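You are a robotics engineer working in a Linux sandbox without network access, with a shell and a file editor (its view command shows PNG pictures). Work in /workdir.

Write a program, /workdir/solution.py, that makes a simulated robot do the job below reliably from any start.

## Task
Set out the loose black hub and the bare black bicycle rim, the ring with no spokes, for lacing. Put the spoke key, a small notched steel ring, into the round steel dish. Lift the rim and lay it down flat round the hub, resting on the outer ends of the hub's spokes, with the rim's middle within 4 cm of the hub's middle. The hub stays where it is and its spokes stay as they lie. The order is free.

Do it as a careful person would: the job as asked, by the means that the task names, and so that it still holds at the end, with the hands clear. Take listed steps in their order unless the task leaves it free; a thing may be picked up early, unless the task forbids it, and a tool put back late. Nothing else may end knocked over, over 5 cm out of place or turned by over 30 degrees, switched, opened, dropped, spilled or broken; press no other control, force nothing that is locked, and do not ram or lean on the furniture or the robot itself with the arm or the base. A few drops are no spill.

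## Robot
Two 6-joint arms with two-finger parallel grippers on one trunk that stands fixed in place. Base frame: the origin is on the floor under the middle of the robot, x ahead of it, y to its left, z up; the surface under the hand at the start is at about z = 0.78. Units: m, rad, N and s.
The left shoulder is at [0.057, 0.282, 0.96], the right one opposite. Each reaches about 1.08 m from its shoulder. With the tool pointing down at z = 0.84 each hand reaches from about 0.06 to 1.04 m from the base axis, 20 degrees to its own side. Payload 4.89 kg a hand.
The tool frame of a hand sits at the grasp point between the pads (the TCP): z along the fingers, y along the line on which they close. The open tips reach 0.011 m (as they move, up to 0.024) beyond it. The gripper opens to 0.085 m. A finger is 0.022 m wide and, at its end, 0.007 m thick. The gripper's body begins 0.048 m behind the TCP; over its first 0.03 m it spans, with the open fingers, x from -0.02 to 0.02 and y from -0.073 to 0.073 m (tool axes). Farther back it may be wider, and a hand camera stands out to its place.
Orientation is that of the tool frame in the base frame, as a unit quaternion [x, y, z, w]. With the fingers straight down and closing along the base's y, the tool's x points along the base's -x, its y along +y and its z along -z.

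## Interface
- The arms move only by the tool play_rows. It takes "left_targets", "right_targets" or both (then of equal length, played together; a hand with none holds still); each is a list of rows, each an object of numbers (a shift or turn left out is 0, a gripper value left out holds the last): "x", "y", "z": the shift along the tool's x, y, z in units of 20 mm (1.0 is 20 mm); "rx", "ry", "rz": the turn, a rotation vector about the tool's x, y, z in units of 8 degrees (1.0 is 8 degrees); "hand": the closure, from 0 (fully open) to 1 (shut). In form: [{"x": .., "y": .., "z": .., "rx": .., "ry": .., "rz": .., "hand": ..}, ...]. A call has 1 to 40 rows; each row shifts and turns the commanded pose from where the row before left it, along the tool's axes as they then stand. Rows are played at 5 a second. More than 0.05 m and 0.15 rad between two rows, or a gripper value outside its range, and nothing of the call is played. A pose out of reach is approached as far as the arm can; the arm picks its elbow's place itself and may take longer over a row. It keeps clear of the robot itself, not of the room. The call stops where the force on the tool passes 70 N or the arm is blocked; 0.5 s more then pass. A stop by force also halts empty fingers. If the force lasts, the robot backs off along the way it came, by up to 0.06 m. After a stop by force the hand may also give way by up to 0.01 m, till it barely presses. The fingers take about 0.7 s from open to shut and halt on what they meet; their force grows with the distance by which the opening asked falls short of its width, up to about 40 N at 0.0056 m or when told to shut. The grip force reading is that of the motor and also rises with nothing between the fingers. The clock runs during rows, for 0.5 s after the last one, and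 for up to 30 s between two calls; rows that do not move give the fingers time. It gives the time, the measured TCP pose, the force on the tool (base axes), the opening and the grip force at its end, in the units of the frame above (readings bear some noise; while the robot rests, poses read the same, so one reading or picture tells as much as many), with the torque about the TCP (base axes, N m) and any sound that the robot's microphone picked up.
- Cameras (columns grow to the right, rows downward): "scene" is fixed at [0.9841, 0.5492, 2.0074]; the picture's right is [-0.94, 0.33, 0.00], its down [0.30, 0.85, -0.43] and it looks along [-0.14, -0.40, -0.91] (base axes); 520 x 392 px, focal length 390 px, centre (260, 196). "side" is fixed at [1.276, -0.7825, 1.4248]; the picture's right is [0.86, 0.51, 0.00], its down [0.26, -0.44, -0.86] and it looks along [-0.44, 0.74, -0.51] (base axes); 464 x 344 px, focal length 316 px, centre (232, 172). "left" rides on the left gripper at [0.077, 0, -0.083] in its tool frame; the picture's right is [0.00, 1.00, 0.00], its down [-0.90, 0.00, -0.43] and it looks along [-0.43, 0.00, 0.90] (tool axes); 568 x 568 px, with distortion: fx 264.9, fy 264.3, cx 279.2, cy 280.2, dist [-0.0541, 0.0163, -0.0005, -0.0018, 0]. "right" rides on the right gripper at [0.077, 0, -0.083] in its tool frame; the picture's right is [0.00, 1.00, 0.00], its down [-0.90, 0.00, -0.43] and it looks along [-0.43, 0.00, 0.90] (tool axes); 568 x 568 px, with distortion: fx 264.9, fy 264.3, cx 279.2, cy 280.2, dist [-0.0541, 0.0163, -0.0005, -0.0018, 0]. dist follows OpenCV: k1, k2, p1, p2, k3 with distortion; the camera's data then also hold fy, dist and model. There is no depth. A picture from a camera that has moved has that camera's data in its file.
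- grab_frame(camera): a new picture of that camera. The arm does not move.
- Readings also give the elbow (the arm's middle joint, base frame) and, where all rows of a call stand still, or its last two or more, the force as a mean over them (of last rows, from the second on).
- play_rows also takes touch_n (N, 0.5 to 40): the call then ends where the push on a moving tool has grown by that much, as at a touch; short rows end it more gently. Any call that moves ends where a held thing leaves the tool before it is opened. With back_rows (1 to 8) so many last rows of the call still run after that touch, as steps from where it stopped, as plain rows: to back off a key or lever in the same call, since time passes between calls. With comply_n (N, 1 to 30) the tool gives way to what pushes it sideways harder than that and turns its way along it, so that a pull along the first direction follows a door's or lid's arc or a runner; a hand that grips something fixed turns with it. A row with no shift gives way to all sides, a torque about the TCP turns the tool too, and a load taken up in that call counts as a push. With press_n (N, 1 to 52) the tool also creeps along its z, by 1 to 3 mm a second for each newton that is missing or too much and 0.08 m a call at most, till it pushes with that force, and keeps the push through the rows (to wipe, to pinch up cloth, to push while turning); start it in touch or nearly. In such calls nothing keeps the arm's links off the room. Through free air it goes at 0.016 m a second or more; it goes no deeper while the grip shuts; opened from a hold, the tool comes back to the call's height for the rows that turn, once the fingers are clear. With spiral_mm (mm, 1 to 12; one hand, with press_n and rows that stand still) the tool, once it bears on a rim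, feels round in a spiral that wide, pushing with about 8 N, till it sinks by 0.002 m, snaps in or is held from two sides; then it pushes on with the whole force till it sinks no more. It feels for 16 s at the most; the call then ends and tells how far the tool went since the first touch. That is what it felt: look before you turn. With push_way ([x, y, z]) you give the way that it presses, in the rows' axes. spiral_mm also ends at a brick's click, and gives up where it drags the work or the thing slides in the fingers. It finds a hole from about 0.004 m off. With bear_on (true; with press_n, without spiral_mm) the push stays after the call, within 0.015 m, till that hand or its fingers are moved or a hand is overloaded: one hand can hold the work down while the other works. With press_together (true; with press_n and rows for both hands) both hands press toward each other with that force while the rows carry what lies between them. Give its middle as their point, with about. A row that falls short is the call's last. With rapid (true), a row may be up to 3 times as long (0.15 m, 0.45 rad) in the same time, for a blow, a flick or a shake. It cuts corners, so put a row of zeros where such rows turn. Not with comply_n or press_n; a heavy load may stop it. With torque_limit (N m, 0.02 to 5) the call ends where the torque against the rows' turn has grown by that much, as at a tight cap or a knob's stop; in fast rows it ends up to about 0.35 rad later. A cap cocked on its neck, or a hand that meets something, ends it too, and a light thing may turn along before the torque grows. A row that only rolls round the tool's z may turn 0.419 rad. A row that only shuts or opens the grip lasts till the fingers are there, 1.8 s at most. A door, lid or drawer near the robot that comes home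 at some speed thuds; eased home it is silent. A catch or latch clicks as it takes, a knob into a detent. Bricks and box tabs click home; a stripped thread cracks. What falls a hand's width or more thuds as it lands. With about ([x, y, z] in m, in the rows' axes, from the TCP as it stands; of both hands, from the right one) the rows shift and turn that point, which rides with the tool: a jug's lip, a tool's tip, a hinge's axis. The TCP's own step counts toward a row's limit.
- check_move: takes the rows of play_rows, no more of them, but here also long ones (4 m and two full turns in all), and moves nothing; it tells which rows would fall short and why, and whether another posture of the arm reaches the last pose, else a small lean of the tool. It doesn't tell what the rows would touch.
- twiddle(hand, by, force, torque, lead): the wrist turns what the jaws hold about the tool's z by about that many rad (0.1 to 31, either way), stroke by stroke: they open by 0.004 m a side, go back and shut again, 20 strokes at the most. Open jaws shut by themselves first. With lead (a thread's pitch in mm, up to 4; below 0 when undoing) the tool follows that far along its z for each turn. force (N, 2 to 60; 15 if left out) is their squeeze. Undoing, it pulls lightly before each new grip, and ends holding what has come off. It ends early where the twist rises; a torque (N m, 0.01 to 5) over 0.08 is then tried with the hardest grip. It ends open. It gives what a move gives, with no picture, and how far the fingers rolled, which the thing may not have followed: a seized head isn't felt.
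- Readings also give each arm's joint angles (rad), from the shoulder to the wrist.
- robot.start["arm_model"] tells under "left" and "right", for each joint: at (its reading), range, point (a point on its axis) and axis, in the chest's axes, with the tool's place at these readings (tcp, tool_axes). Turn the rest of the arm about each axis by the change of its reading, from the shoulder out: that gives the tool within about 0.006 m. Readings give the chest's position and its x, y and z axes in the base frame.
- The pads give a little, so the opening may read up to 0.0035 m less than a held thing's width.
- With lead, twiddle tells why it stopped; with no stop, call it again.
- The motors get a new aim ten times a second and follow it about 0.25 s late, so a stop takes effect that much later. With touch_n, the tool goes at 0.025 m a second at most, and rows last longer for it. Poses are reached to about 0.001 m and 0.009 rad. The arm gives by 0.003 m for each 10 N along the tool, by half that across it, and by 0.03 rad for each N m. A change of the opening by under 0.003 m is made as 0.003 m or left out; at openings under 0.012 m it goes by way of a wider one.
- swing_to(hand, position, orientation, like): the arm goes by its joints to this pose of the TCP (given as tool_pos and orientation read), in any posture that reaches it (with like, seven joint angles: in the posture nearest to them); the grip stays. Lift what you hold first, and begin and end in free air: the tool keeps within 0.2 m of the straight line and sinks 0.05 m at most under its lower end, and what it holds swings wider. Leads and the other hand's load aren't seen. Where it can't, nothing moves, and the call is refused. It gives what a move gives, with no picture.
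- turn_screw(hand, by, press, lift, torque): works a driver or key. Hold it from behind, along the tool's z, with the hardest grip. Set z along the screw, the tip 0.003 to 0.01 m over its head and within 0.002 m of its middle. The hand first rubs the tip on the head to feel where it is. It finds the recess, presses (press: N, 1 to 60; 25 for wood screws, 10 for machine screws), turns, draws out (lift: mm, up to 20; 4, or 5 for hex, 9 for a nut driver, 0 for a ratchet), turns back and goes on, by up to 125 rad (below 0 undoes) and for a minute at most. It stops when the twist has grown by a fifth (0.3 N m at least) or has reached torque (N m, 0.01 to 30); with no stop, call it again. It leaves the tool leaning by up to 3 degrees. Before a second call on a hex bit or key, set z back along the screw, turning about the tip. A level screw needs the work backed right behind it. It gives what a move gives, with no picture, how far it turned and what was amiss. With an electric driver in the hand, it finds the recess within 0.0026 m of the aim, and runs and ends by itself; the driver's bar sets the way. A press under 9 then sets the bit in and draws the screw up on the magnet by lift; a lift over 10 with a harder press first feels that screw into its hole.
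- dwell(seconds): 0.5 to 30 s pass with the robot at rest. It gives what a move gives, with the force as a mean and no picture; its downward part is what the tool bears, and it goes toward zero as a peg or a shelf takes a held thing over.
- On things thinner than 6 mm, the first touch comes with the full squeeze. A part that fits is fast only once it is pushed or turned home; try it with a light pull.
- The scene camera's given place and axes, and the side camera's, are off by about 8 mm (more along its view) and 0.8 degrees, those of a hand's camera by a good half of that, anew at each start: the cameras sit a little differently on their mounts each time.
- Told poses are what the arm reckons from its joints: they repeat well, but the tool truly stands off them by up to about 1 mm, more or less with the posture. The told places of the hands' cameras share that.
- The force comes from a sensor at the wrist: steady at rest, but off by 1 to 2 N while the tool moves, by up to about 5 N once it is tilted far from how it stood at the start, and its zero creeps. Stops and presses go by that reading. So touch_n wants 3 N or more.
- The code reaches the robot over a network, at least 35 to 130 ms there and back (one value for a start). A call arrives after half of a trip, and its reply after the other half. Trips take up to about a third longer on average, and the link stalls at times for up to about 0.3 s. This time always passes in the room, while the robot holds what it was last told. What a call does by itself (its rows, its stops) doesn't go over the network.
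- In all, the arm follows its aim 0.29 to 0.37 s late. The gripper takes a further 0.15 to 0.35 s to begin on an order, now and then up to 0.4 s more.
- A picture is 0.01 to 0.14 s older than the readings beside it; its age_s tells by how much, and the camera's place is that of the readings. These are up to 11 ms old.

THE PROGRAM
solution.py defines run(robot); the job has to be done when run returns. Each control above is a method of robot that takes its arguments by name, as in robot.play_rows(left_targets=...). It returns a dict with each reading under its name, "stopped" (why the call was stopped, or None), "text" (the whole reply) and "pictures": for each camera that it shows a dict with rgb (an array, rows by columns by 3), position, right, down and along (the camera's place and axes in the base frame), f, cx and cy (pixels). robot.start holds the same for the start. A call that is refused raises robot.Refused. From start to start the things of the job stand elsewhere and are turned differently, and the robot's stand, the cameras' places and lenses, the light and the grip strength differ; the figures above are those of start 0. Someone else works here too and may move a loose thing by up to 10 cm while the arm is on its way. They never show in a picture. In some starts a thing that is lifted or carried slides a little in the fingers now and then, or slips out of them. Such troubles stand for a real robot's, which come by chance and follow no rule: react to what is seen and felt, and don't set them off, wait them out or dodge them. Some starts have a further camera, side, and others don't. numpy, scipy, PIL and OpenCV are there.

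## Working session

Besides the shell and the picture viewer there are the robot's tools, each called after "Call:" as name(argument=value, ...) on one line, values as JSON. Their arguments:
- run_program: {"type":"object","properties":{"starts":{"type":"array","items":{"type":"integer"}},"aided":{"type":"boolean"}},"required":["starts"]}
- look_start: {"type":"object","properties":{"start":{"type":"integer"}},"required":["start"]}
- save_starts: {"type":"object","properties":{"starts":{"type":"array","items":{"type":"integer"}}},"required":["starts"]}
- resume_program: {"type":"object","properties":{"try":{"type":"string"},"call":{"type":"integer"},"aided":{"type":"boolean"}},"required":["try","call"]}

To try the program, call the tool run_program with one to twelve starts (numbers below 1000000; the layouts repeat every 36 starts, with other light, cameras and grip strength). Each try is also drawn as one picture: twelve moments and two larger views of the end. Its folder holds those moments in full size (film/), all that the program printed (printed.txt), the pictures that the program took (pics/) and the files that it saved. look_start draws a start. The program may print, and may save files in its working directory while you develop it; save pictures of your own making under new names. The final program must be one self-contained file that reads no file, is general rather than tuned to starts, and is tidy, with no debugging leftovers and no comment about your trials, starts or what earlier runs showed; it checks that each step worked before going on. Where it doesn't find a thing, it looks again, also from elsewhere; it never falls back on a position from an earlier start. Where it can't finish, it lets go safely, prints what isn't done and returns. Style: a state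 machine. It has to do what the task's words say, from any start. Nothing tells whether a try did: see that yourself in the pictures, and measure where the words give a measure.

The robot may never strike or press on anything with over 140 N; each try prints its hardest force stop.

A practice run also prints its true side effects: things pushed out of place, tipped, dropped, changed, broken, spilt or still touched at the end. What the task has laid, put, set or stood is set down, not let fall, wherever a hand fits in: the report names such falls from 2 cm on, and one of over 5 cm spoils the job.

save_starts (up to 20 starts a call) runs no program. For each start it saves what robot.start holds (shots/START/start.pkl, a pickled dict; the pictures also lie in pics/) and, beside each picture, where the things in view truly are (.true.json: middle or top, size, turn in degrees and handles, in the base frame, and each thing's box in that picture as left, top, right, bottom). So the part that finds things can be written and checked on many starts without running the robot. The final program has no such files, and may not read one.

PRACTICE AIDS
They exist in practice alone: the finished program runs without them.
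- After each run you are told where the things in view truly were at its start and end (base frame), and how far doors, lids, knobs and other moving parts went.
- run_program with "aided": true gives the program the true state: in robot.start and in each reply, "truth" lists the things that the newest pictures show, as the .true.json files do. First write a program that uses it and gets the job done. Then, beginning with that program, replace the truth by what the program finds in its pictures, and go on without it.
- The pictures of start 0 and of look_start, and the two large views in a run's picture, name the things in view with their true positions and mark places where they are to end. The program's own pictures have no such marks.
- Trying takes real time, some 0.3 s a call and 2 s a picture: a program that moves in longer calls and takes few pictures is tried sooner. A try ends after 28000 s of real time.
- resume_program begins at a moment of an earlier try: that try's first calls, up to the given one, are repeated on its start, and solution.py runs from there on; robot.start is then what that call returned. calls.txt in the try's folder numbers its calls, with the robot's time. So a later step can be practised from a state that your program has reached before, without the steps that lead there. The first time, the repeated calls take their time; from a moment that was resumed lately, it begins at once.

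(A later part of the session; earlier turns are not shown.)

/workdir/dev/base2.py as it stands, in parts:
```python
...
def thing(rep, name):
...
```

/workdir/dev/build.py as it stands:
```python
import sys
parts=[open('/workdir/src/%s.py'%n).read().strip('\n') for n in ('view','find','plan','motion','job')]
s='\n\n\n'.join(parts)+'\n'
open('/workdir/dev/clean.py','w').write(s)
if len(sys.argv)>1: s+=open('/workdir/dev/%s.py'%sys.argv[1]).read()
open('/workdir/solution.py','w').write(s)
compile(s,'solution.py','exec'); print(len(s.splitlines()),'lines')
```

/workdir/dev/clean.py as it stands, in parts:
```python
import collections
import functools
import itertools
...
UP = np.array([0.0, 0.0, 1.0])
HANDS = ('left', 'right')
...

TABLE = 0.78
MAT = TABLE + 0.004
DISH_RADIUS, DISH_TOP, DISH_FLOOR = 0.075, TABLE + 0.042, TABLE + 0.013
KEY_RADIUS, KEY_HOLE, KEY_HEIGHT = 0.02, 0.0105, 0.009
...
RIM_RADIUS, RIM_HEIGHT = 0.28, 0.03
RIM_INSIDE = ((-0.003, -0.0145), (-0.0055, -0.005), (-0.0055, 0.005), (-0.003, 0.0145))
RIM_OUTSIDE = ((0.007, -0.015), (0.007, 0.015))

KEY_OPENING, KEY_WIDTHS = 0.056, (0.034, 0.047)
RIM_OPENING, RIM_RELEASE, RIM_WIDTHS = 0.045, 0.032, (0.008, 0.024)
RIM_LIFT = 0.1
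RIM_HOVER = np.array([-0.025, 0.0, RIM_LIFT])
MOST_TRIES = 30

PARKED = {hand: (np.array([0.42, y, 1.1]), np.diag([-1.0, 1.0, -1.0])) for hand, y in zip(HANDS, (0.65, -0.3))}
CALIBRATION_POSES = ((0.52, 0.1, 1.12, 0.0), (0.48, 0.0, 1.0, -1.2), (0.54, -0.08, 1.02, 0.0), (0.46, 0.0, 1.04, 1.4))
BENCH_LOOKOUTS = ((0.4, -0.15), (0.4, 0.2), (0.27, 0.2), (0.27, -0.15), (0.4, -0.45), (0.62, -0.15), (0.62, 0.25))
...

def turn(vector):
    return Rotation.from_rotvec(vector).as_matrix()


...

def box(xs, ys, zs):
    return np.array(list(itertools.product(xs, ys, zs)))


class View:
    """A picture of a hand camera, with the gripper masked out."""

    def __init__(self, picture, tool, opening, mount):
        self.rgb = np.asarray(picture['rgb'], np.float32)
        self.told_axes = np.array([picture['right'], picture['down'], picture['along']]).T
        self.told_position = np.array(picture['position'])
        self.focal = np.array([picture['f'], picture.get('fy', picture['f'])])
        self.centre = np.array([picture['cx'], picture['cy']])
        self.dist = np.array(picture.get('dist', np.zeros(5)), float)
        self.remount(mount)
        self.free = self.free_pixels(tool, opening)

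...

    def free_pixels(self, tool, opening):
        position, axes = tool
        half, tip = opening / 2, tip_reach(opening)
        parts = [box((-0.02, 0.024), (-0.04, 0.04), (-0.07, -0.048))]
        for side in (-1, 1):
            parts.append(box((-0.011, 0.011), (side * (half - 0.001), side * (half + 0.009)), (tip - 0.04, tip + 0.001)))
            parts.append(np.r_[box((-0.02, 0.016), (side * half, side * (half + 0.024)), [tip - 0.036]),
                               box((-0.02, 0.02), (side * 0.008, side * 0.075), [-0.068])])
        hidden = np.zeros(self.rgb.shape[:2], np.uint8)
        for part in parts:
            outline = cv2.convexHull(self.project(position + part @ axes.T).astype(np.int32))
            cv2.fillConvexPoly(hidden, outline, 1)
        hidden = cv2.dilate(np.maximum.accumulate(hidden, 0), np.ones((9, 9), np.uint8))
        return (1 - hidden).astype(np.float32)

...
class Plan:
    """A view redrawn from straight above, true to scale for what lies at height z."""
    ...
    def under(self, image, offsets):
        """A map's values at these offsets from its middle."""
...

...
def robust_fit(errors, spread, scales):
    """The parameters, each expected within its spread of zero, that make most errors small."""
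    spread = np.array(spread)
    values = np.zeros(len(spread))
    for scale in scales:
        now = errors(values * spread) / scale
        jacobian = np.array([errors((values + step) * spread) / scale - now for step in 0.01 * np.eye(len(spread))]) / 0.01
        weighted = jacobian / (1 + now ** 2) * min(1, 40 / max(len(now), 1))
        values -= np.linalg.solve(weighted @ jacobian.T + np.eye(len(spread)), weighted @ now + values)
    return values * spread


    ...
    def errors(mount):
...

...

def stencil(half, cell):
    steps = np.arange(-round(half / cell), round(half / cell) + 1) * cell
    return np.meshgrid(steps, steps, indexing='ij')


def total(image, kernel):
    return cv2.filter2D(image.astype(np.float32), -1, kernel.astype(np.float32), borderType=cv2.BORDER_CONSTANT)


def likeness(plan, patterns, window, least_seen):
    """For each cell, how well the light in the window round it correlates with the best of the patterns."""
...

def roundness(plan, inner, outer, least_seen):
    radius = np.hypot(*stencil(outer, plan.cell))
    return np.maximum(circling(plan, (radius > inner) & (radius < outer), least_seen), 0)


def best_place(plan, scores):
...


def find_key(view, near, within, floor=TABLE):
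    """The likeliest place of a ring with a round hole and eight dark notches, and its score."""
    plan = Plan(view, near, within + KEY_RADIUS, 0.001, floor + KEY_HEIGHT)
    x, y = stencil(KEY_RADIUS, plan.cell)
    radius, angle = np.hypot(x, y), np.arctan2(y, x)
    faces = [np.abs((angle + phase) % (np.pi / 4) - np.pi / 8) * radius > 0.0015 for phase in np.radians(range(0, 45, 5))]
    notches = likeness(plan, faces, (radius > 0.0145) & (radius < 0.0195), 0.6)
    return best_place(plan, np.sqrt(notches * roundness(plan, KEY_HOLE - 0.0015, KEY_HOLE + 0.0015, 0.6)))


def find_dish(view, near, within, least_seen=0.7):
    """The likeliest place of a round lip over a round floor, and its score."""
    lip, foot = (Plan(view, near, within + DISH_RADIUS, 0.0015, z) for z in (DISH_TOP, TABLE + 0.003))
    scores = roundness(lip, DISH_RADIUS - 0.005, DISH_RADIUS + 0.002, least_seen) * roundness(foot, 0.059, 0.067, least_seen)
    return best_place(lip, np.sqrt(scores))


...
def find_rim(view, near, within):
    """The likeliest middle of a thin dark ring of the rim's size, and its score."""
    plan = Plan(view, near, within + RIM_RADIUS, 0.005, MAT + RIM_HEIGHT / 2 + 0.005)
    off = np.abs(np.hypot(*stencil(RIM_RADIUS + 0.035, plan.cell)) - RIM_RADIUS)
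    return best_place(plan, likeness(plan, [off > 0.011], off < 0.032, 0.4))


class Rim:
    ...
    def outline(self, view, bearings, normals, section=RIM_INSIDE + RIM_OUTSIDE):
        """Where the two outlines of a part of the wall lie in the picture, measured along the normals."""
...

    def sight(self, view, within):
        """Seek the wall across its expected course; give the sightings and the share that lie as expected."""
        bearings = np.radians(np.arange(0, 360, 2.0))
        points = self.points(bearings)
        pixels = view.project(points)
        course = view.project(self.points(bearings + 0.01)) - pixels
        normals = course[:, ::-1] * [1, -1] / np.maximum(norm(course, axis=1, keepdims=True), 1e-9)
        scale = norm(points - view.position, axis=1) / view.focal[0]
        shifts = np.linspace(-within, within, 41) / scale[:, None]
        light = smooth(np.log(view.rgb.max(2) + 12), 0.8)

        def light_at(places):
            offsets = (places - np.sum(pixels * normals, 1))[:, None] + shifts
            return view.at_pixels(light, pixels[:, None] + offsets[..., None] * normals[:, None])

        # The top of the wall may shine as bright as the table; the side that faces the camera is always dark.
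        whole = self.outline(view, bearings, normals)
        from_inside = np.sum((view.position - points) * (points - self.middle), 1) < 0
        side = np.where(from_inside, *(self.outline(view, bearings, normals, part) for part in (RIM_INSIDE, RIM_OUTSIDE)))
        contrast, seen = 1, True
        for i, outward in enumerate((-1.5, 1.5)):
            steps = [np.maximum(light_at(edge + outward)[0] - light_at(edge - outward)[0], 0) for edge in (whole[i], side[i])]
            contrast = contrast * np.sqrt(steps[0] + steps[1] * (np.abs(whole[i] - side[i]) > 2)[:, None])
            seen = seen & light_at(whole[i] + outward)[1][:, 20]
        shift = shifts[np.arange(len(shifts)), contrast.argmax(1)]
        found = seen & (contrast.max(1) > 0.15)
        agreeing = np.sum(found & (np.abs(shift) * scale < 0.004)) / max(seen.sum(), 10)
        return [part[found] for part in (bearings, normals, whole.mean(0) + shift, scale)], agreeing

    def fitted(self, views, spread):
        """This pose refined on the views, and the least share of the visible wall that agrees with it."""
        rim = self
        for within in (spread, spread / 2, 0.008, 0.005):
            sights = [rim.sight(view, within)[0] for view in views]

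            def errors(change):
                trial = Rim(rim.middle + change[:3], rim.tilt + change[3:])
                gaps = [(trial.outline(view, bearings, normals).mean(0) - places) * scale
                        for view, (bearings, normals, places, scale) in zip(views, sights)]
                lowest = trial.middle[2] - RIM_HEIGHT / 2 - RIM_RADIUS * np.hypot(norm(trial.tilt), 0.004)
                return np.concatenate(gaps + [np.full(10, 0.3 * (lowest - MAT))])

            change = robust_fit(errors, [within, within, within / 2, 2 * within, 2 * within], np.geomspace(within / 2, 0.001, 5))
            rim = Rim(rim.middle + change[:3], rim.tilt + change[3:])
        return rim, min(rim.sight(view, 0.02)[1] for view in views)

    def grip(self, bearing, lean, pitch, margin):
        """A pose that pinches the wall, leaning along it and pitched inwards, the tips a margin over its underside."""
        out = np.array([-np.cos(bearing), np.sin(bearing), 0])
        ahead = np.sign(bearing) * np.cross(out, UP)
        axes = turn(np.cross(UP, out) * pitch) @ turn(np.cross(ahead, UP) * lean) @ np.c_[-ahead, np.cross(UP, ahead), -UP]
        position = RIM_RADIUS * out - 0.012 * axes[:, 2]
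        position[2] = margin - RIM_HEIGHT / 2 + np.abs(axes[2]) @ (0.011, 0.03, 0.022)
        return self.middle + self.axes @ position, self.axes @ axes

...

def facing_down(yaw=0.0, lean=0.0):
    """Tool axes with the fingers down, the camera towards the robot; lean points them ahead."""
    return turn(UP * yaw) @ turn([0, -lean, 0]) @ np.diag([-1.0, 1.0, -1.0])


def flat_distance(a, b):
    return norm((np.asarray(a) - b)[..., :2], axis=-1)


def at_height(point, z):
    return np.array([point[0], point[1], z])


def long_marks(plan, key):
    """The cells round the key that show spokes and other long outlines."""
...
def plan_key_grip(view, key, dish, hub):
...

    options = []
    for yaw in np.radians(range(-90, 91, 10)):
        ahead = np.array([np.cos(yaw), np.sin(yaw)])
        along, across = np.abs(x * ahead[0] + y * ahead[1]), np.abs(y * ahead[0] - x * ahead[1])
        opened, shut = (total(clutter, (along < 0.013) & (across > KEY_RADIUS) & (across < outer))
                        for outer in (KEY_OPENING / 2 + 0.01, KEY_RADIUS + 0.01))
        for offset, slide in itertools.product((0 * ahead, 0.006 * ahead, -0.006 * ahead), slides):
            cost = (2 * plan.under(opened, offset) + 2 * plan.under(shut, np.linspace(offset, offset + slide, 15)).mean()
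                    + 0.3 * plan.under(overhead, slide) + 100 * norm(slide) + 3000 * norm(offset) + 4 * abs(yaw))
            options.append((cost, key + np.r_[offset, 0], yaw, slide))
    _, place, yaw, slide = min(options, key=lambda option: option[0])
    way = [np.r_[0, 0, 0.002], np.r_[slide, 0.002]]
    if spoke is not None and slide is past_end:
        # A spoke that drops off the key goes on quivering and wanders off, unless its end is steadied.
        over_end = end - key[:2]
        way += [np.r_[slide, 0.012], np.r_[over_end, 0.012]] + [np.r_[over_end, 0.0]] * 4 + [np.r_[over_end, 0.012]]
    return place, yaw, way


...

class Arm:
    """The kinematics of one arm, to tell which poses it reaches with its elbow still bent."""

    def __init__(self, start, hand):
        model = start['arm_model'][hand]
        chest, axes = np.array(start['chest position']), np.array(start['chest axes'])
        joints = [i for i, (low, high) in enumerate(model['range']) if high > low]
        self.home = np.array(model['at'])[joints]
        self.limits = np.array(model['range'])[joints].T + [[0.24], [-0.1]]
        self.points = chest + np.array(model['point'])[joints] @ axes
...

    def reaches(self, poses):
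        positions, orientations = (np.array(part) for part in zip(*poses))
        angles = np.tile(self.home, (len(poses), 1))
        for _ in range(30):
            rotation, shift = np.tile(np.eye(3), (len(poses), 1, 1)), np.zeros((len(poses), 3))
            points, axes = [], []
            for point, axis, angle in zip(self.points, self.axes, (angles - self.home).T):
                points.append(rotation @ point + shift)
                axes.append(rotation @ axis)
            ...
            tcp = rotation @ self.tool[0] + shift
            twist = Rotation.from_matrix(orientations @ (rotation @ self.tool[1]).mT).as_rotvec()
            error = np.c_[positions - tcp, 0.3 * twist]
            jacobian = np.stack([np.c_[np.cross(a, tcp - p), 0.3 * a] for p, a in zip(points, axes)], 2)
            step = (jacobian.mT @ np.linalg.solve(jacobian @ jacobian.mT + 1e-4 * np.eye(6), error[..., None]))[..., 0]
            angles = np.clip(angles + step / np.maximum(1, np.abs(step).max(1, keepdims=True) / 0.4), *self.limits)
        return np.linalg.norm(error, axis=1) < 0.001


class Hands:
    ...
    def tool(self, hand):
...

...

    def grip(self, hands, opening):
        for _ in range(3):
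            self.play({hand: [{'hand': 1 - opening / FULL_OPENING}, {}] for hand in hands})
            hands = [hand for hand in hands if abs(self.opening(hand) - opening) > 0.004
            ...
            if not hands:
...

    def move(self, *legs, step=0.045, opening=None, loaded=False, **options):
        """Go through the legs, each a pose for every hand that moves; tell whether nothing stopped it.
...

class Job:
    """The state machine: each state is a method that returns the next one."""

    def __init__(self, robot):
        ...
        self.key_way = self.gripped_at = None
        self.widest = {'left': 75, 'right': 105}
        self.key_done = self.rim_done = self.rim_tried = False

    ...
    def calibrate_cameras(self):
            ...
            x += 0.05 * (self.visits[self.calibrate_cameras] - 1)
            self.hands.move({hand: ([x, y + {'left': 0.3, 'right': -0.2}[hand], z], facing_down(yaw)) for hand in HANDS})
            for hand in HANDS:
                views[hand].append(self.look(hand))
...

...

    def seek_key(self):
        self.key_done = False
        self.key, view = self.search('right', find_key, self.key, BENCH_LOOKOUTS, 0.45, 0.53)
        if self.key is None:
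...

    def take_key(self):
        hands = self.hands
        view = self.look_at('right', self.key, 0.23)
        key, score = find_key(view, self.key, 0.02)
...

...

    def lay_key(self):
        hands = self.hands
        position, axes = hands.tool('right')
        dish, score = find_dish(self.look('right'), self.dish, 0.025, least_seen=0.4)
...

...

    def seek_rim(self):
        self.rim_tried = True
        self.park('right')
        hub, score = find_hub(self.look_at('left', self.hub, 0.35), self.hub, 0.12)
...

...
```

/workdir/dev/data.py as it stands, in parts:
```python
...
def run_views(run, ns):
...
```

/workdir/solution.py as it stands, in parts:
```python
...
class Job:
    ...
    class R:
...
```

```bash
cd /workdir && cat dev/data.py | head -40; grep -h -A1 'find_rim' runs/01[0-9]_*/log.txt | paste - - - | awk '{print}' | sed 's/  */ /g' | awk '{ if ($6+0 < 0.66 || $5+0<0.66 && $5+0>0.35 && 0) print }' | cut -c1-140 | head -5; echo; grep -H -A1 'find_rim.* 0\.[0-6][0-9]$' runs/01[0-9]_*/log.txt | sed 's/  */ /g' | cut -c1-140 | head -50
```

```text
import json,glob,pickle,os,sys
import numpy as np, cv2
from scipy.spatial.transform import Rotation
np.set_printoptions(precision=4, suppress=True, linewidth=170)
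def pic(path):
    d=json.load(open(path[:-4]+'.json')); d['rgb']=cv2.imread(path)[...,::-1].copy(); return d
def tool_from_cam(p):
    A=np.array([p['right'],p['down'],p['along']]).T
    return A
def tool_of(p, ref):
    """ref: (picture, tool) of the same hand"""
    p0,(t0,R0)=ref
    A0=tool_from_cam(p0); A=tool_from_cam(p); R=A@A0.T@R0
    return np.array(p['position'])+R@R0.T@(t0-np.array(p0['position'])),R
def reading_tool(rep,h): return np.array(rep[h+'_tool_pos']),Rotation.from_quat(rep[h+'_orientation']).as_matrix()
def mont(ims,cols,out='/tmp/m.png',sc=1):
    ims=[np.clip(i if i.ndim==3 else np.dstack([i]*3),0,255).astype(np.uint8) for i in ims]
    if sc!=1: ims=[cv2.resize(i,None,fx=sc,fy=sc,interpolation=cv2.INTER_AREA if sc<1 else cv2.INTER_CUBIC) for i in ims]
    H=max(i.shape[0] for i in ims)+2; W=max(i.shape[1] for i in ims)+2; rows=-(-len(ims)//cols)
    M=np.full((rows*H,cols*W,3),255,np.uint8)
    for k,i in enumerate(ims): M[k//cols*H:k//cols*H+i.shape[0],k%cols*W:k%cols*W+i.shape[1]]=i
    cv2.imwrite(out,M[...,::-1])
def load_views(run, ns):
    """list of (tag, hand, View, truth dict); calibrated with the c* views"""
    F=pickle.load(open(run+'/frames.pkl','rb')); out=[]; M={}
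    mk=lambda f,m: ns['View'](f[2],reading_tool(f[4],f[1]),f[4][f[1]+'_opening'],m)
    for h in ('left','right'):
        m=ns['calibrate']([mk(f,np.zeros(6)) for f in F if f[1]==h and f[0] in('c0','c1','c2','c3','survey')][:4]); M[h]=m
    T={}
    for f in F:
        now={t['name']:t for t in f[3]}
        T=dict(T,**now)
        if f[1] in M: out.append((f[0],f[1],mk(f,M[f[1]] if M[f[1]] is not None else np.zeros(6)),dict(T),set(now)))
    return out,M
def run_views(run, ns):
    F=pickle.load(open(run+'/frames.pkl','rb')); out=[]; T={}
    for st,cam,p,truth,rep,m in F:
        T=dict(T,**{t['name']:t for t in truth})
        p=dict(p,rgb=cv2.imdecode(p['rgb'],1))
        out.append((st,cam,ns['View'](p,reading_tool(rep,cam),rep[cam+'_opening'],m),dict(T),truth))
 find_rim #19 [1.092 0.246] 0.76	 fitted 1 [1.096 0.246 0.801] [-0.1 0.3] q 0.99	--
 find_rim #23 [0.687 0.291] 0.81	 fitted 1 [0.688 0.292 0.802] [-0.2 -0.5] q 0.99	--
 find_rim #18 [1.043 0.246] 0.77	 fitted 1 [1.046 0.247 0.801] [-0.1 0.2] q 1.00	--
 find_rim #22 [0.638 0.287] 0.80	 fitted 1 [0.638 0.289 0.803] [-0.2 -0.8] q 1.00	--
 find_rim #18 [1.089 0.294] 0.70	 fitted 1 [1.095 0.295 0.8 ] [-0.1 0.6] q 1.00	--

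runs/011_start2/log.txt: find_rim #29 [0.902 0.206] 0.49
runs/011_start2/log.txt- fitted 1 [0.909 0.206 0.821] [0.3 3.9] q 0.99
--
runs/011_start2/log.txt: find_rim #33 [0.878 0.192] 0.37
runs/011_start2/log.txt: find_rim #34 [0.884 0.194] 0.48
runs/011_start2/log.txt: find_rim #35 [0.883 0.195] 0.46
runs/011_start2/log.txt- fitted 1 [0.886 0.207 0.828] [-0.4 5.7] q 1.00
--
runs/019_start16/log.txt: find_rim #27 [0.894 0.301] 0.41
runs/019_start16/log.txt- fitted 1 [0.902 0.309 0.827] [0.6 5.2] q 0.96
```

```bash
cd /workdir && cat > /tmp/t1.py <<'E'
import sys,glob; sys.path.insert(0,'dev')
from data import *
ns={}; exec(open('dev/clean.py').read(),ns)
P,st,lk,bp=ns['Plan'],ns['stencil'],ns['likeness'],ns['best_place']
def fr(view,near,z,within=.3):
    plan=P(view,near,within+.28,.005,z)
    off=np.abs(np.hypot(*st(.315,.005))-.28)
    return bp(plan,lk(plan,[off>.011],off<.032,.4))
for run in ['runs/011_start2','runs/011_start5','runs/011_start7','runs/019_start16','runs/018_start14','runs/019_start21']:
    for i,(s,cam,v,T,tr) in enumerate(run_views(run,ns)):
        if s=='seek_rim' and v.position[2]>1.2:
            r=T['bicycle rim']; c=np.array(r['centre'])
            o=[fr(v,c,z) for z in (.804,.82,.835,.85)]
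            print(run[5:],i,c,r['tilt'],' '.join('%.2f(%2.0f)'%(sc,1e3*np.linalg.norm((p-c)[:2])) for p,sc in o))
E
python3 /tmp/t1.py
```

```text
011_start2 25 [1.046 0.196 0.799] 0 0.76( 3) 0.38(11) 0.32(559) 0.34(545)
011_start2 29 [0.911 0.207 0.82 ] 4 0.49( 9) 0.71(15) 0.39(27) 0.28(53)
011_start2 33 [0.886 0.209 0.827] 6 0.36(19) 0.69(14) 0.54(21) 0.35(47)
011_start2 34 [0.886 0.209 0.827] 6 0.48(15) 0.78(16) 0.82(29) 0.63(44)
011_start2 35 [0.886 0.209 0.827] 6 0.46(14) 0.79(16) 0.75(27) 0.54(43)
011_start2 39 [0.774 0.22  0.81 ] 2 0.83( 5) 0.64( 9) 0.24(19) 0.26(26)
011_start2 43 [0.765 0.22  0.809] 2 0.83( 4) 0.62( 8) 0.24(20) 0.26(26)
011_start2 47 [0.637 0.239 0.802] 1 0.81( 3) 0.37( 7) 0.26(21) 0.25(27)
011_start5 20 [0.996 0.246 0.799] 0 0.78( 6) 0.40(25) 0.29(46) 0.32(543)
011_start5 24 [0.587 0.29  0.802] 1 0.81( 3) 0.37( 6) 0.24(22) 0.25(29)
011_start7 22 [0.996 0.246 0.799] 0 0.79( 6) 0.39(24) 0.29(45) 0.30(543)
011_start7 26 [0.988 0.249 0.799] 0 0.83( 5) 0.38(10) 0.31(575) 0.33(549)
011_start7 30 [0.965 0.249 0.799] 0 0.83( 4) 0.38( 8) 0.33(576) 0.38(565)
011_start7 34 [0.589 0.288 0.802] 1 0.83( 4) 0.39( 7) 0.24(21) 0.25(27)
019_start16 23 [0.996 0.296 0.799] 0 0.75( 4) 0.36(23) 0.33(644) 0.33(624)
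019_start16 27 [0.904 0.309 0.827] 6 0.41(13) 0.71(15) 0.51(19) 0.34(50)
019_start16 31 [0.59  0.341 0.802] 1 0.81( 1) 0.37( 9) 0.25(24) 0.27(44)
018_start14 19 [1.096 0.246 0.799] 0 0.75( 6) 0.33(15) 0.29(551) 0.30(534)
018_start14 23 [1.086 0.247 0.799] 0 0.74( 6) 0.29(578) 0.30(559) 0.30(541)
018_start14 27 [0.689 0.292 0.802] 1 0.82( 2) 0.39(10) 0.25(531) 0.27(42)
019_start21 24 [1.046 0.196 0.799] 0 0.77( 4) 0.35(14) 0.32(571) 0.34(548)
019_start21 28 [0.636 0.241 0.802] 1 0.83( 3) 0.40( 6) 0.27(26) 0.26(33)
```

```bash
cd /workdir && cat > /tmp/edit.py <<'E'
def edit(name, *pairs):
    p='/workdir/src/%s.py'%name; s=open(p).read()
    for a,b in pairs:
        assert s.count(a)==1,(name,a,s.count(a)); s=s.replace(a,b)
    open(p,'w').write(s)

edit('view',
('import collections\n','''"""Set out a hub and a rim for lacing: the spoke key goes into the dish, the rim flat round the hub.

Everything is found with the hand cameras, which are first calibrated on the marks of the table. The right hand
moves the key, both hands together the rim. After every release the thing is looked at, and taken again if need be.
"""
import collections
'''),
('\nTABLE = 0.78\n','\n# Heights and sizes of the things, in m. The rim\'s section is given by corners (outwards, upwards).\nTABLE = 0.78\n'),
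('\nKEY_OPENING, KEY_WIDTHS','\n# Openings of the gripper, and the widths between which it holds the thing.\nKEY_OPENING, KEY_WIDTHS'),
('RIM_LIFT = 0.1\n','''
# How far round the rim a hand may grip, in degrees from its near side; the left has to keep off the spare wheel.
WIDEST_BEARINGS = {'left': 75, 'right': 105}
RIM_LIFT = 0.1
'''),
('\nPARKED = ','\n# Where the hands wait, the poses (x, y, z, yaw) for calibrating, and the spots from which a search looks round.\nPARKED = '),
('''def turn(vector):
    return''','''# Geometry and pictures

def turn(vector):
    return'''),
('''    def free_pixels(self, tool, opening):
''','''    def free_pixels(self, tool, opening):
        """1 where the picture shows the room, 0 where the gripper hides it."""
'''),
('''            parts.append(box((-0.011, 0.011), (side * (half - 0.001), side * (half + 0.009)), (tip - 0.04, tip + 0.001)))
            parts.append(np.r_[box((-0.02, 0.016), (side * half, side * (half + 0.024)), [tip - 0.036]),
                               box((-0.02, 0.02), (side * 0.008, side * 0.075), [-0.068])])
''','''            finger = box((-0.011, 0.011), (side * (half - 0.001), side * (half + 0.009)), (tip - 0.04, tip + 0.001))
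            link = np.r_[box((-0.02, 0.016), (side * half, side * (half + 0.024)), [tip - 0.036]),
                         box((-0.02, 0.02), (side * 0.008, side * 0.075), [-0.068])]
            parts += [finger, link]
'''),
('''        jacobian = np.array([errors((values + step) * spread) / scale - now for step in 0.01 * np.eye(len(spread))]) / 0.01
''','''        nearby = np.array([errors((values + step) * spread) / scale for step in 0.01 * np.eye(len(spread))])
        jacobian = (nearby - now) / 0.01
'''),
('''def box(xs, ys, zs):
    return np.array(list(itertools.product(xs, ys, zs)))
''','''def box(xs, ys, zs):
    return np.array(list(itertools.product(xs, ys, zs)))


def facing_down(yaw=0.0, lean=0.0):
    """Tool axes with the fingers down, the camera towards the robot; lean points them ahead."""
    return turn(UP * yaw) @ turn([0, -lean, 0]) @ np.diag([-1.0, 1.0, -1.0])


def flat_distance(a, b):
    return norm((np.asarray(a) - b)[..., :2], axis=-1)


def at_height(point, z):
    return np.array([point[0], point[1], z])
'''))

edit('find',
('''def stencil(half, cell):
''','''# Finding the things

def stencil(half, cell):
    """The x and y of the cells of a square round the origin."""
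'''),
('''def total(image, kernel):
''','''def total(image, kernel):
    """For each cell, the sum of the image round it, weighted by the kernel."""
'''),
('''def roundness(plan, inner, outer, least_seen):
''','''def roundness(plan, inner, outer, least_seen):
    """For each cell, how clearly circles of a radius from inner to outer run round it."""
'''),
('''    faces = [np.abs((angle + phase) % (np.pi / 4) - np.pi / 8) * radius > 0.0015 for phase in np.radians(range(0, 45, 5))]
''','''    faces = [np.abs((angle + phase) % (np.pi / 4) - np.pi / 8) * radius > 0.0015
             for phase in np.radians(range(0, 45, 5))]
'''),
('''    scores = roundness(lip, DISH_RADIUS - 0.005, DISH_RADIUS + 0.002, least_seen) * roundness(foot, 0.059, 0.067, least_seen)
''','''    scores = (roundness(lip, DISH_RADIUS - 0.005, DISH_RADIUS + 0.002, least_seen)
              * roundness(foot, 0.059, 0.067, least_seen))
'''),
('''    """The likeliest middle of a thin dark ring of the rim's size, and its score."""
    plan = Plan(view, near, within + RIM_RADIUS, 0.005, MAT + RIM_HEIGHT / 2 + 0.005)
    off = np.abs(np.hypot(*stencil(RIM_RADIUS + 0.035, plan.cell)) - RIM_RADIUS)
    return best_place(plan, likeness(plan, [off > 0.011], off < 0.032, 0.4))
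''','''    """The likeliest middle of a thin dark ring of the rim's size, lying flat or propped up, and its score."""
    plans = [Plan(view, near, within + RIM_RADIUS, 0.005, MAT + RIM_HEIGHT / 2 + rise) for rise in (0.005, 0.02, 0.035)]
    off = np.abs(np.hypot(*stencil(RIM_RADIUS + 0.035, 0.005)) - RIM_RADIUS)
    return max((best_place(plan, likeness(plan, [off > 0.011], off < 0.032, 0.4)) for plan in plans),
               key=lambda found: found[1])
'''),
('''        side = np.where(from_inside, *(self.outline(view, bearings, normals, part) for part in (RIM_INSIDE, RIM_OUTSIDE)))
''','''        inside, outside = (self.outline(view, bearings, normals, part) for part in (RIM_INSIDE, RIM_OUTSIDE))
        side = np.where(from_inside, inside, outside)
'''),
('''            steps = [np.maximum(light_at(edge + outward)[0] - light_at(edge - outward)[0], 0) for edge in (whole[i], side[i])]
''','''            steps = [np.maximum(light_at(edge + outward)[0] - light_at(edge - outward)[0], 0)
                     for edge in (whole[i], side[i])]
'''),
('''            change = robust_fit(errors, [within, within, within / 2, 2 * within, 2 * within], np.geomspace(within / 2, 0.001, 5))
''','''            change = robust_fit(errors, within * np.array([1, 1, 0.5, 2, 2]), np.geomspace(within / 2, 0.001, 5))
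'''),
('''        axes = turn(np.cross(UP, out) * pitch) @ turn(np.cross(ahead, UP) * lean) @ np.c_[-ahead, np.cross(UP, ahead), -UP]
''','''        upright = np.c_[-ahead, np.cross(UP, ahead), -UP]
        axes = turn(np.cross(UP, out) * pitch) @ turn(np.cross(ahead, UP) * lean) @ upright
'''))

edit('plan',
('''def facing_down(yaw=0.0, lean=0.0):
    """Tool axes with the fingers down, the camera towards the robot; lean points them ahead."""
    return turn(UP * yaw) @ turn([0, -lean, 0]) @ np.diag([-1.0, 1.0, -1.0])


def flat_distance(a, b):
    return norm((np.asarray(a) - b)[..., :2], axis=-1)


def at_height(point, z):
    return np.array([point[0], point[1], z])


''','''# Planning the grips

'''),
('''            cost = (2 * plan.under(opened, offset) + 2 * plan.under(shut, np.linspace(offset, offset + slide, 15)).mean()
                    + 0.3 * plan.under(overhead, slide) + 100 * norm(slide) + 3000 * norm(offset) + 4 * abs(yaw))
''','''            in_the_way = plan.under(opened, offset) + plan.under(shut, np.linspace(offset, offset + slide, 15)).mean()
            effort = 100 * norm(slide) + 3000 * norm(offset) + 4 * abs(yaw)
            cost = 2 * in_the_way + 0.3 * plan.under(overhead, slide) + effort
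'''),
("        # A spoke that drops off the key goes on quivering and wanders off, unless its end is steadied.\n",
 "        # The spoke springs when it comes off the key, so the key steadies its end before it is carried away.\n"))

edit('motion',
('class Arm:\n','# Moving\n\nclass Arm:\n'),
('''    def reaches(self, poses):
''','''    def reaches(self, poses):
        """For each pose, whether damped inverse kinematics arrives at it."""
'''),
('''(rotation @ self.tool[1]).mT).as_rotvec()''','''np.linalg.inv(rotation @ self.tool[1])).as_rotvec()'''),
('''            step = (jacobian.mT @ np.linalg.solve(jacobian @ jacobian.mT + 1e-4 * np.eye(6), error[..., None]))[..., 0]
''','''            back = jacobian.swapaxes(1, 2)
            step = (back @ np.linalg.solve(jacobian @ back + 1e-4 * np.eye(6), error[..., None]))[..., 0]
'''),
('return np.linalg.norm(error, axis=1) < 0.001','return norm(error, axis=1) < 0.001'),
('''    def grip(self, hands, opening):
''','''    def grip(self, hands, opening):
        """Bring the fingers to this opening; at 0 they stop on what they hold."""
'''))

edit('job',
('class Job:\n','# The job\n\nclass Job:\n'),
("self.widest = {'left': 75, 'right': 105}","self.widest = dict(WIDEST_BEARINGS)"),
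('''            self.hands.move({hand: ([x, y + {'left': 0.3, 'right': -0.2}[hand], z], facing_down(yaw)) for hand in HANDS})
''','''            self.hands.move({'left': ([x, y + 0.3, z], facing_down(yaw)), 'right': ([x, y - 0.2, z], facing_down(yaw))})
'''),
('''    def seek_key(self):
''','''    def seek_key(self):
        """Find the key and tell whether it lies in the dish."""
'''),
('''    def take_key(self):
''','''    def take_key(self):
        """Come down round the key, look that it is still there, feel for the table and pinch just above it."""
'''),
('''    def lay_key(self):
''','''    def lay_key(self):
        """Lower the key into the dish; if the dish has gone, take the key back and seek the dish anew."""
'''),
('''    def seek_rim(self):
''','''    def seek_rim(self):
        """Measure where the hub and the rim lie now."""
'''))
E
python3 /tmp/edit.py && python3 dev/build.py && awk 'length>120 {print FNR": "length}' solution.py; cat > /tmp/t2.py <<'E'
import sys,glob; sys.path.insert(0,'dev')
from data import *
ns={}; exec(open('dev/clean.py').read(),ns)
for run in sorted(glob.glob('runs/011_*')+glob.glob('runs/018_*')+glob.glob('runs/019_*')):
    for i,(s,cam,v,T,tr) in enumerate(run_views(run,ns)):
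        if s=='seek_rim' and v.position[2]>1.2:
            r=T['bicycle rim']; c=np.array(r['centre'])
            p,sc=ns['find_rim'](v,c+[.03,-.04,0],.3); R,q=ns['Rim'](p).fitted([v],.03)
            e=1e3*(R.middle-c)
            if r['tilt']>1 or sc<.7 or q<.9 or np.abs(e).max()>3: print(run[5:],i,c,r['tilt'],'%.2f z %.3f'%(sc,p[2]),e.round(1),np.degrees(R.tilt).round(1),'%.2f'%q)
E
python3 /tmp/t2.py
```

```text
894 lines
011_start13 18 [1.096 0.296 0.799] 0 0.69 z 0.804 [-1.  -1.1  0.9] [-0.1  0.5] 1.00
011_start2 29 [0.911 0.207 0.82 ] 4 0.71 z 0.819 [-1.8 -1.1  0.9] [0.3 3.8] 1.00
011_start2 33 [0.886 0.209 0.827] 6 0.68 z 0.819 [-1.5 -1.4  1.3] [-0.4  5.2] 0.93
011_start2 34 [0.886 0.209 0.827] 6 0.82 z 0.834 [-0.1 -1.9  0.8] [-0.3  5.5] 1.00
011_start2 35 [0.886 0.209 0.827] 6 0.78 z 0.819 [ 0.4 -1.5  0.8] [-0.4  5.6] 1.00
011_start2 39 [0.774 0.22  0.81 ] 2 0.83 z 0.804 [ 0.2 -1.5  1.2] [0.8 2.2] 1.00
011_start2 43 [0.765 0.22  0.809] 2 0.83 z 0.804 [ 0.8 -2.2  1.1] [0.9 1.9] 1.00
019_start16 27 [0.904 0.309 0.827] 6 0.70 z 0.819 [-1.7  0.1  0.3] [0.6 5.2] 0.95
019_start33 19 [1.096 0.296 0.799] 0 0.76 z 0.804 [-0.  -0.7  3.5] [-0.2  0.4] 1.00
```

```bash
cd /workdir && cp solution.py dev/clean_v2.py
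```

```text
(no output)
```

Call:
run_program(starts=[112,186,260,334,413,486,562,635,708,783,856,929])

```text
start 112: the program ran to its end; ended at 123 s after 78 calls; force stops 0; side effects: none; picture: runs/020_start112/film.png
truly, at the start (base frame, m): spoke key middle [0.435, 0.128, 0.784], turned 129.0 degrees; steel parts dish middle [0.362, -0.073, 0.801], turned 89.0 degrees; bicycle rim middle [1.046, 0.296, 0.799], turned -87.0 degrees; spoked rear hub middle [0.637, 0.34, 0.812], turned -90.0 degrees; spoke middle [0.546, 0.472, 0.805], turned to 61.4 degrees (shut -132.0, open 132.0); reflector bag middle [0.632, -0.164, 0.811], turned -90.0 degrees; spoke middle [0.561, 0.487, 0.798], turned to 17.8 degrees (shut -132.0, open 132.0); spoke middle [0.622, 0.479, 0.809], turned to 80.2 degrees (shut -132.0, open 132.0); spoke middle [0.559, 0.217, 0.808], turned to -102.4 degrees (shut -132.0, open 132.0); spoke middle [0.582, 0.491, 0.791], turned to -25.9 degrees (shut -132.0, open 132.0); spoke middle [0.619, 0.492, 0.804], turned to 38.1 degrees (shut -132.0, open 132.0); spoke middle [0.601, 0.481, 0.788], turned to -68.9 degrees (shut -132.0, open 132.0); spoke middle [0.611, 0.474, 0.787], turned to -89.2 degrees (shut -132.0, open 132.0); spoke middle [0.616, 0.495, 0.796], turned to -5.2 degrees (shut -132.0, open 132.0); spoke middle [0.569, 0.199, 0.805], turned to -60.9 degrees (shut -132.0, open 132.0); spoke middle [0.653, 0.483, 0.808], turned to 69.9 degrees (shut -132.0, open 132.0)
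truly, at the end (base frame, m): spoke key middle [0.362, -0.072, 0.798], turned 130.0 degrees; steel parts dish middle [0.362, -0.073, 0.801], turned 89.0 degrees; bicycle rim middle [0.637, 0.34, 0.802], turned -87.0 degrees; spoked rear hub middle [0.637, 0.34, 0.813], turned -90.0 degrees; rear axle nut middle [0.37, -0.34, 0.784], turned -90.0 degrees; front axle nut middle [0.38, -0.375, 0.784], turned -90.0 degrees; spanner middle [0.43, -0.45, 0.784], turned -8.0 degrees; spoke middle [0.546, 0.472, 0.805], turned to 61.4 degrees (shut -132.0, open 132.0); spoke middle [0.561, 0.488, 0.799], turned to 17.7 degrees (shut -132.0, open 132.0); reflector bag middle [0.632, -0.164, 0.811], turned -90.0 degrees; spoke middle [0.582, 0.491, 0.791], turned to -25.9 degrees (shut -132.0, open 132.0); spoke middle [0.619, 0.492, 0.804], turned to 38.1 degrees (shut -132.0, open 132.0); spoke middle [0.622, 0.479, 0.809], turned to 80.2 degrees (shut -132.0, open 132.0); spoke middle [0.616, 0.495, 0.797], turned to -5.2 degrees (shut -132.0, open 132.0); spoke middle [0.601, 0.482, 0.788], turned to -69.0 degrees (shut -132.0, open 132.0); spoke middle [0.614, 0.488, 0.79], turned to -48.1 degrees (shut -132.0, open 132.0)
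truly, parts that move: spoke turns from -132 (shut) to 132 (open) degrees: 61.4 at the start, 61.4 to 61.4 on the way, 61.4 at the end; spoke turns from -132 (shut) to 132 (open) degrees: 17.8 at the start, 17.7 to 17.8 on the way, 17.7 at the end; spoke turns from -132 (shut) to 132 (open) degrees: 80.2 at the start, 80.2 to 80.2 on the way, 80.2 at the end; spoke turns from -132 (shut) to 132 (open) degrees: -102.4 at the start, -102.4 to -102.4 on the way, -102.4 at the end; spoke turns from -132 (shut) to 132 (open) degrees: -25.9 at the start, -25.9 to -25.9 on the way, -25.9 at the end; spoke turns from -132 (shut) to 132 (open) degrees: 38.1 at the start, 38.1 to 38.1 on the way, 38.1 at the end; spoke turns from -132 (shut) to 132 (open) degrees: -68.9 at the start, -69 to -68.9 on the way, -69 at the end; spoke turns from -132 (shut) to 132 (open) degrees: -89.2 at the start, -89.2 to -89.2 on the way, -89.2 at the end
Done: the key is in the dish and the rim lies 2 mm off the middle of the hub.

start 186: the program ran to its end; ended at 120 s after 77 calls; force stops 0; side effects: none; picture: runs/020_start186/film.png
truly, at the start (base frame, m): spoke key middle [0.429, 0.115, 0.784], turned -146.0 degrees; steel parts dish middle [0.436, -0.06, 0.801], turned 33.0 degrees; bicycle rim middle [1.046, 0.246, 0.799], turned -87.0 degrees; spoked rear hub middle [0.637, 0.29, 0.812], turned -90.0 degrees; reflector bag middle [0.632, -0.214, 0.811], turned -90.0 degrees; spoke middle [0.622, 0.429, 0.809], turned to 80.2 degrees (shut -132.0, open 132.0); spoke middle [0.653, 0.433, 0.808], turned to 69.9 degrees (shut -132.0, open 132.0); spoke middle [0.619, 0.442, 0.804], turned to 38.1 degrees (shut -132.0, open 132.0); spoke middle [0.657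, 0.444, 0.802], turned to 27.3 degrees (shut -132.0, open 132.0); spoke middle [0.616, 0.445, 0.796], turned to -5.2 degrees (shut -132.0, open 132.0); spoke middle [0.66, 0.445, 0.794], turned to -16.0 degrees (shut -132.0, open 132.0); spoke middle [0.714, 0.432, 0.806], turned to 49.3 degrees (shut -132.0, open 132.0); spoke middle [0.561, 0.437, 0.798], turned to 17.8 degrees (shut -132.0, open 132.0); spoke middle [0.704, 0.441, 0.798], turned to 5.8 degrees (shut -132.0, open 132.0); spoke middle [0.546, 0.422, 0.805], turned to 61.4 degrees (shut -132.0, open 132.0); spoke middle [0.614, 0.438, 0.79], turned to -48.1 degrees (shut -132.0, open 132.0)
truly, at the end (base frame, m): spoke key middle [0.437, -0.06, 0.798], turned -145.0 degrees; steel parts dish middle [0.436, -0.06, 0.801], turned 33.0 degrees; bicycle rim middle [0.637, 0.29, 0.802], turned -77.0 degrees; spoked rear hub middle [0.637, 0.29, 0.813], turned -90.0 degrees; rear axle nut middle [0.37, -0.39, 0.784], turned -90.0 degrees; front axle nut middle [0.38, -0.425, 0.784], turned -90.0 degrees; reflector bag middle [0.632, -0.214, 0.811], turned -90.0 degrees; spanner middle [0.43, -0.5, 0.784], turned -8.0 degrees; spoke middle [0.546, 0.422, 0.805], turned to 61.4 degrees (shut -132.0, open 132.0); spoke middle [0.561, 0.438, 0.799], turned to 17.7 degrees (shut -132.0, open 132.0); spoke middle [0.582, 0.441, 0.791], turned to -25.9 degrees (shut -132.0, open 132.0); spoke middle [0.619, 0.442, 0.804], turned to 38.1 degrees (shut -132.0, open 132.0); spoke middle [0.616, 0.445, 0.797], turned to -5.2 degrees (shut -132.0, open 132.0); spoke middle [0.622, 0.429, 0.809], turned to 80.2 degrees (shut -132.0, open 132.0); spoke middle [0.601, 0.432, 0.788], turned to -69.0 degrees (shut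 -132.0, open 132.0); spoke middle [0.614, 0.438, 0.79], turned to -48.1 degrees (shut -132.0, open 132.0)
truly, parts that move: spoke turns from -132 (shut) to 132 (open) degrees: 80.2 at the start, 80.2 to 80.2 on the way, 80.2 at the end; spoke turns from -132 (shut) to 132 (open) degrees: 69.9 at the start, 69.9 to 69.9 on the way, 69.9 at the end; spoke turns from -132 (shut) to 132 (open) degrees: 38.1 at the start, 38.1 to 38.1 on the way, 38.1 at the end; spoke turns from -132 (shut) to 132 (open) degrees: 27.3 at the start, 27.3 to 27.3 on the way, 27.3 at the end; spoke turns from -132 (shut) to 132 (open) degrees: -5.2 at the start, -5.2 to -5.2 on the way, -5.2 at the end; spoke turns from -132 (shut) to 132 (open) degrees: -16 at the start, -16 to -16 on the way, -16 at the end; spoke turns from -132 (shut) to 132 (open) degrees: 49.3 at the start, 49.3 to 49.3 on the way, 49.3 at the end; spoke turns from -132 (shut) to 132 (open) degrees: 17.8 at the start, 17.7 to 17.8 on the way, 17.7 at the end
Done: the key is in the dish and the rim lies 2 mm off the middle of the hub.

start 260: the program ran to its end; ended at 138 s after 82 calls; force stops 0; side effects: none; picture: runs/020_start260/film.png
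truly, at the start (base frame, m): spoke key middle [0.411, -0.033, 0.784], turned -28.0 degrees; steel parts dish middle [0.426, -0.172, 0.801], turned -14.0 degrees; bicycle rim middle [1.046, 0.246, 0.799], turned -87.0 degrees; spoked rear hub middle [0.637, 0.29, 0.812], turned -90.0 degrees; spoke middle [0.546, 0.422, 0.805], turned to 61.4 degrees (shut -132.0, open 132.0); spoke middle [0.622, 0.429, 0.809], turned to 80.2 degrees (shut -132.0, open 132.0); spoke middle [0.561, 0.437, 0.798], turned to 17.8 degrees (shut -132.0, open 132.0); spoke middle [0.619, 0.442, 0.804], turned to 38.1 degrees (shut -132.0, open 132.0); spoke middle [0.582, 0.441, 0.791], turned to -25.9 degrees (shut -132.0, open 132.0); spoke middle [0.653, 0.433, 0.808], turned to 69.9 degrees (shut -132.0, open 132.0); spoke middle [0.616, 0.445, 0.796], turned to -5.2 degrees (shut -132.0, open 132.0); spoke middle [0.601, 0.431, 0.788], turned to -68.9 degrees (shut -132.0, open 132.0); spoke middle [0.611, 0.424, 0.787], turned to -89.2 degrees (shut -132.0, open 132.0); spoke middle [0.614, 0.438, 0.79], turned to -48.1 degrees (shut -132.0, open 132.0); spoke middle [0.657, 0.444, 0.802], turned to 27.3 degrees (shut -132.0, open 132.0); reflector bag middle [0.632, -0.214, 0.811], turned -90.0 degrees
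truly, at the end (base frame, m): spoke key middle [0.427, -0.171, 0.798], turned -28.0 degrees; steel parts dish middle [0.426, -0.172, 0.801], turned -14.0 degrees; bicycle rim middle [0.636, 0.29, 0.802], turned -86.0 degrees; spoked rear hub middle [0.637, 0.29, 0.813], turned -90.0 degrees; rear axle nut middle [0.37, -0.39, 0.784], turned -90.0 degrees; front axle nut middle [0.38, -0.425, 0.784], turned -90.0 degrees; reflector bag middle [0.632, -0.214, 0.811], turned -90.0 degrees; spanner middle [0.43, -0.5, 0.784], turned -8.0 degrees; spoke middle [0.546, 0.422, 0.805], turned to 61.8 degrees (shut -132.0, open 132.0); spoke middle [0.561, 0.437, 0.799], turned to 18.1 degrees (shut -132.0, open 132.0); spoke middle [0.582, 0.441, 0.791], turned to -25.6 degrees (shut -132.0, open 132.0); spoke middle [0.619, 0.442, 0.804], turned to 38.4 degrees (shut -132.0, open 132.0); spoke middle [0.616, 0.445, 0.797], turned to -4.9 degrees (shut -132.0, open 132.0); spoke middle [0.622, 0.429, 0.809], turned to 80.6 degrees (shut -132.0, open 132.0); spoke middle [0.601, 0.431, 0.788], turned to -68.6 degrees (shut -132.0, open 132.0); spoke middle [0.614, 0.438, 0.79], turned to -47.8 degrees (shut -132.0, open 132.0)
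truly, parts that move: spoke turns from -132 (shut) to 132 (open) degrees: 61.4 at the start, 61.4 to 61.4 on the way, 61.4 at the end; spoke turns from -132 (shut) to 132 (open) degrees: 80.2 at the start, 80.2 to 80.2 on the way, 80.2 at the end; spoke turns from -132 (shut) to 132 (open) degrees: 17.8 at the start, 17.8 to 18.1 on the way, 18.1 at the end; spoke turns from -132 (shut) to 132 (open) degrees: 38.1 at the start, 38.1 to 38.1 on the way, 38.1 at the end; spoke turns from -132 (shut) to 132 (open) degrees: -25.9 at the start, -25.9 to -25.6 on the way, -25.6 at the end; spoke turns from -132 (shut) to 132 (open) degrees: 69.9 at the start, 69.9 to 69.9 on the way, 69.9 at the end; spoke turns from -132 (shut) to 132 (open) degrees: -5.2 at the start, -5.2 to -5.2 on the way, -5.2 at the end; spoke turns from -132 (shut) to 132 (open) degrees: -68.9 at the start, -68.9 to -68.6 on the way, -68.6 at the end
Done: the key is in the dish and the rim lies 1 mm off the middle of the hub.

start 334: the program ran to its end; ended at 104 s after 63 calls; force stops 0; side effects: none; picture: runs/020_start334/film.png
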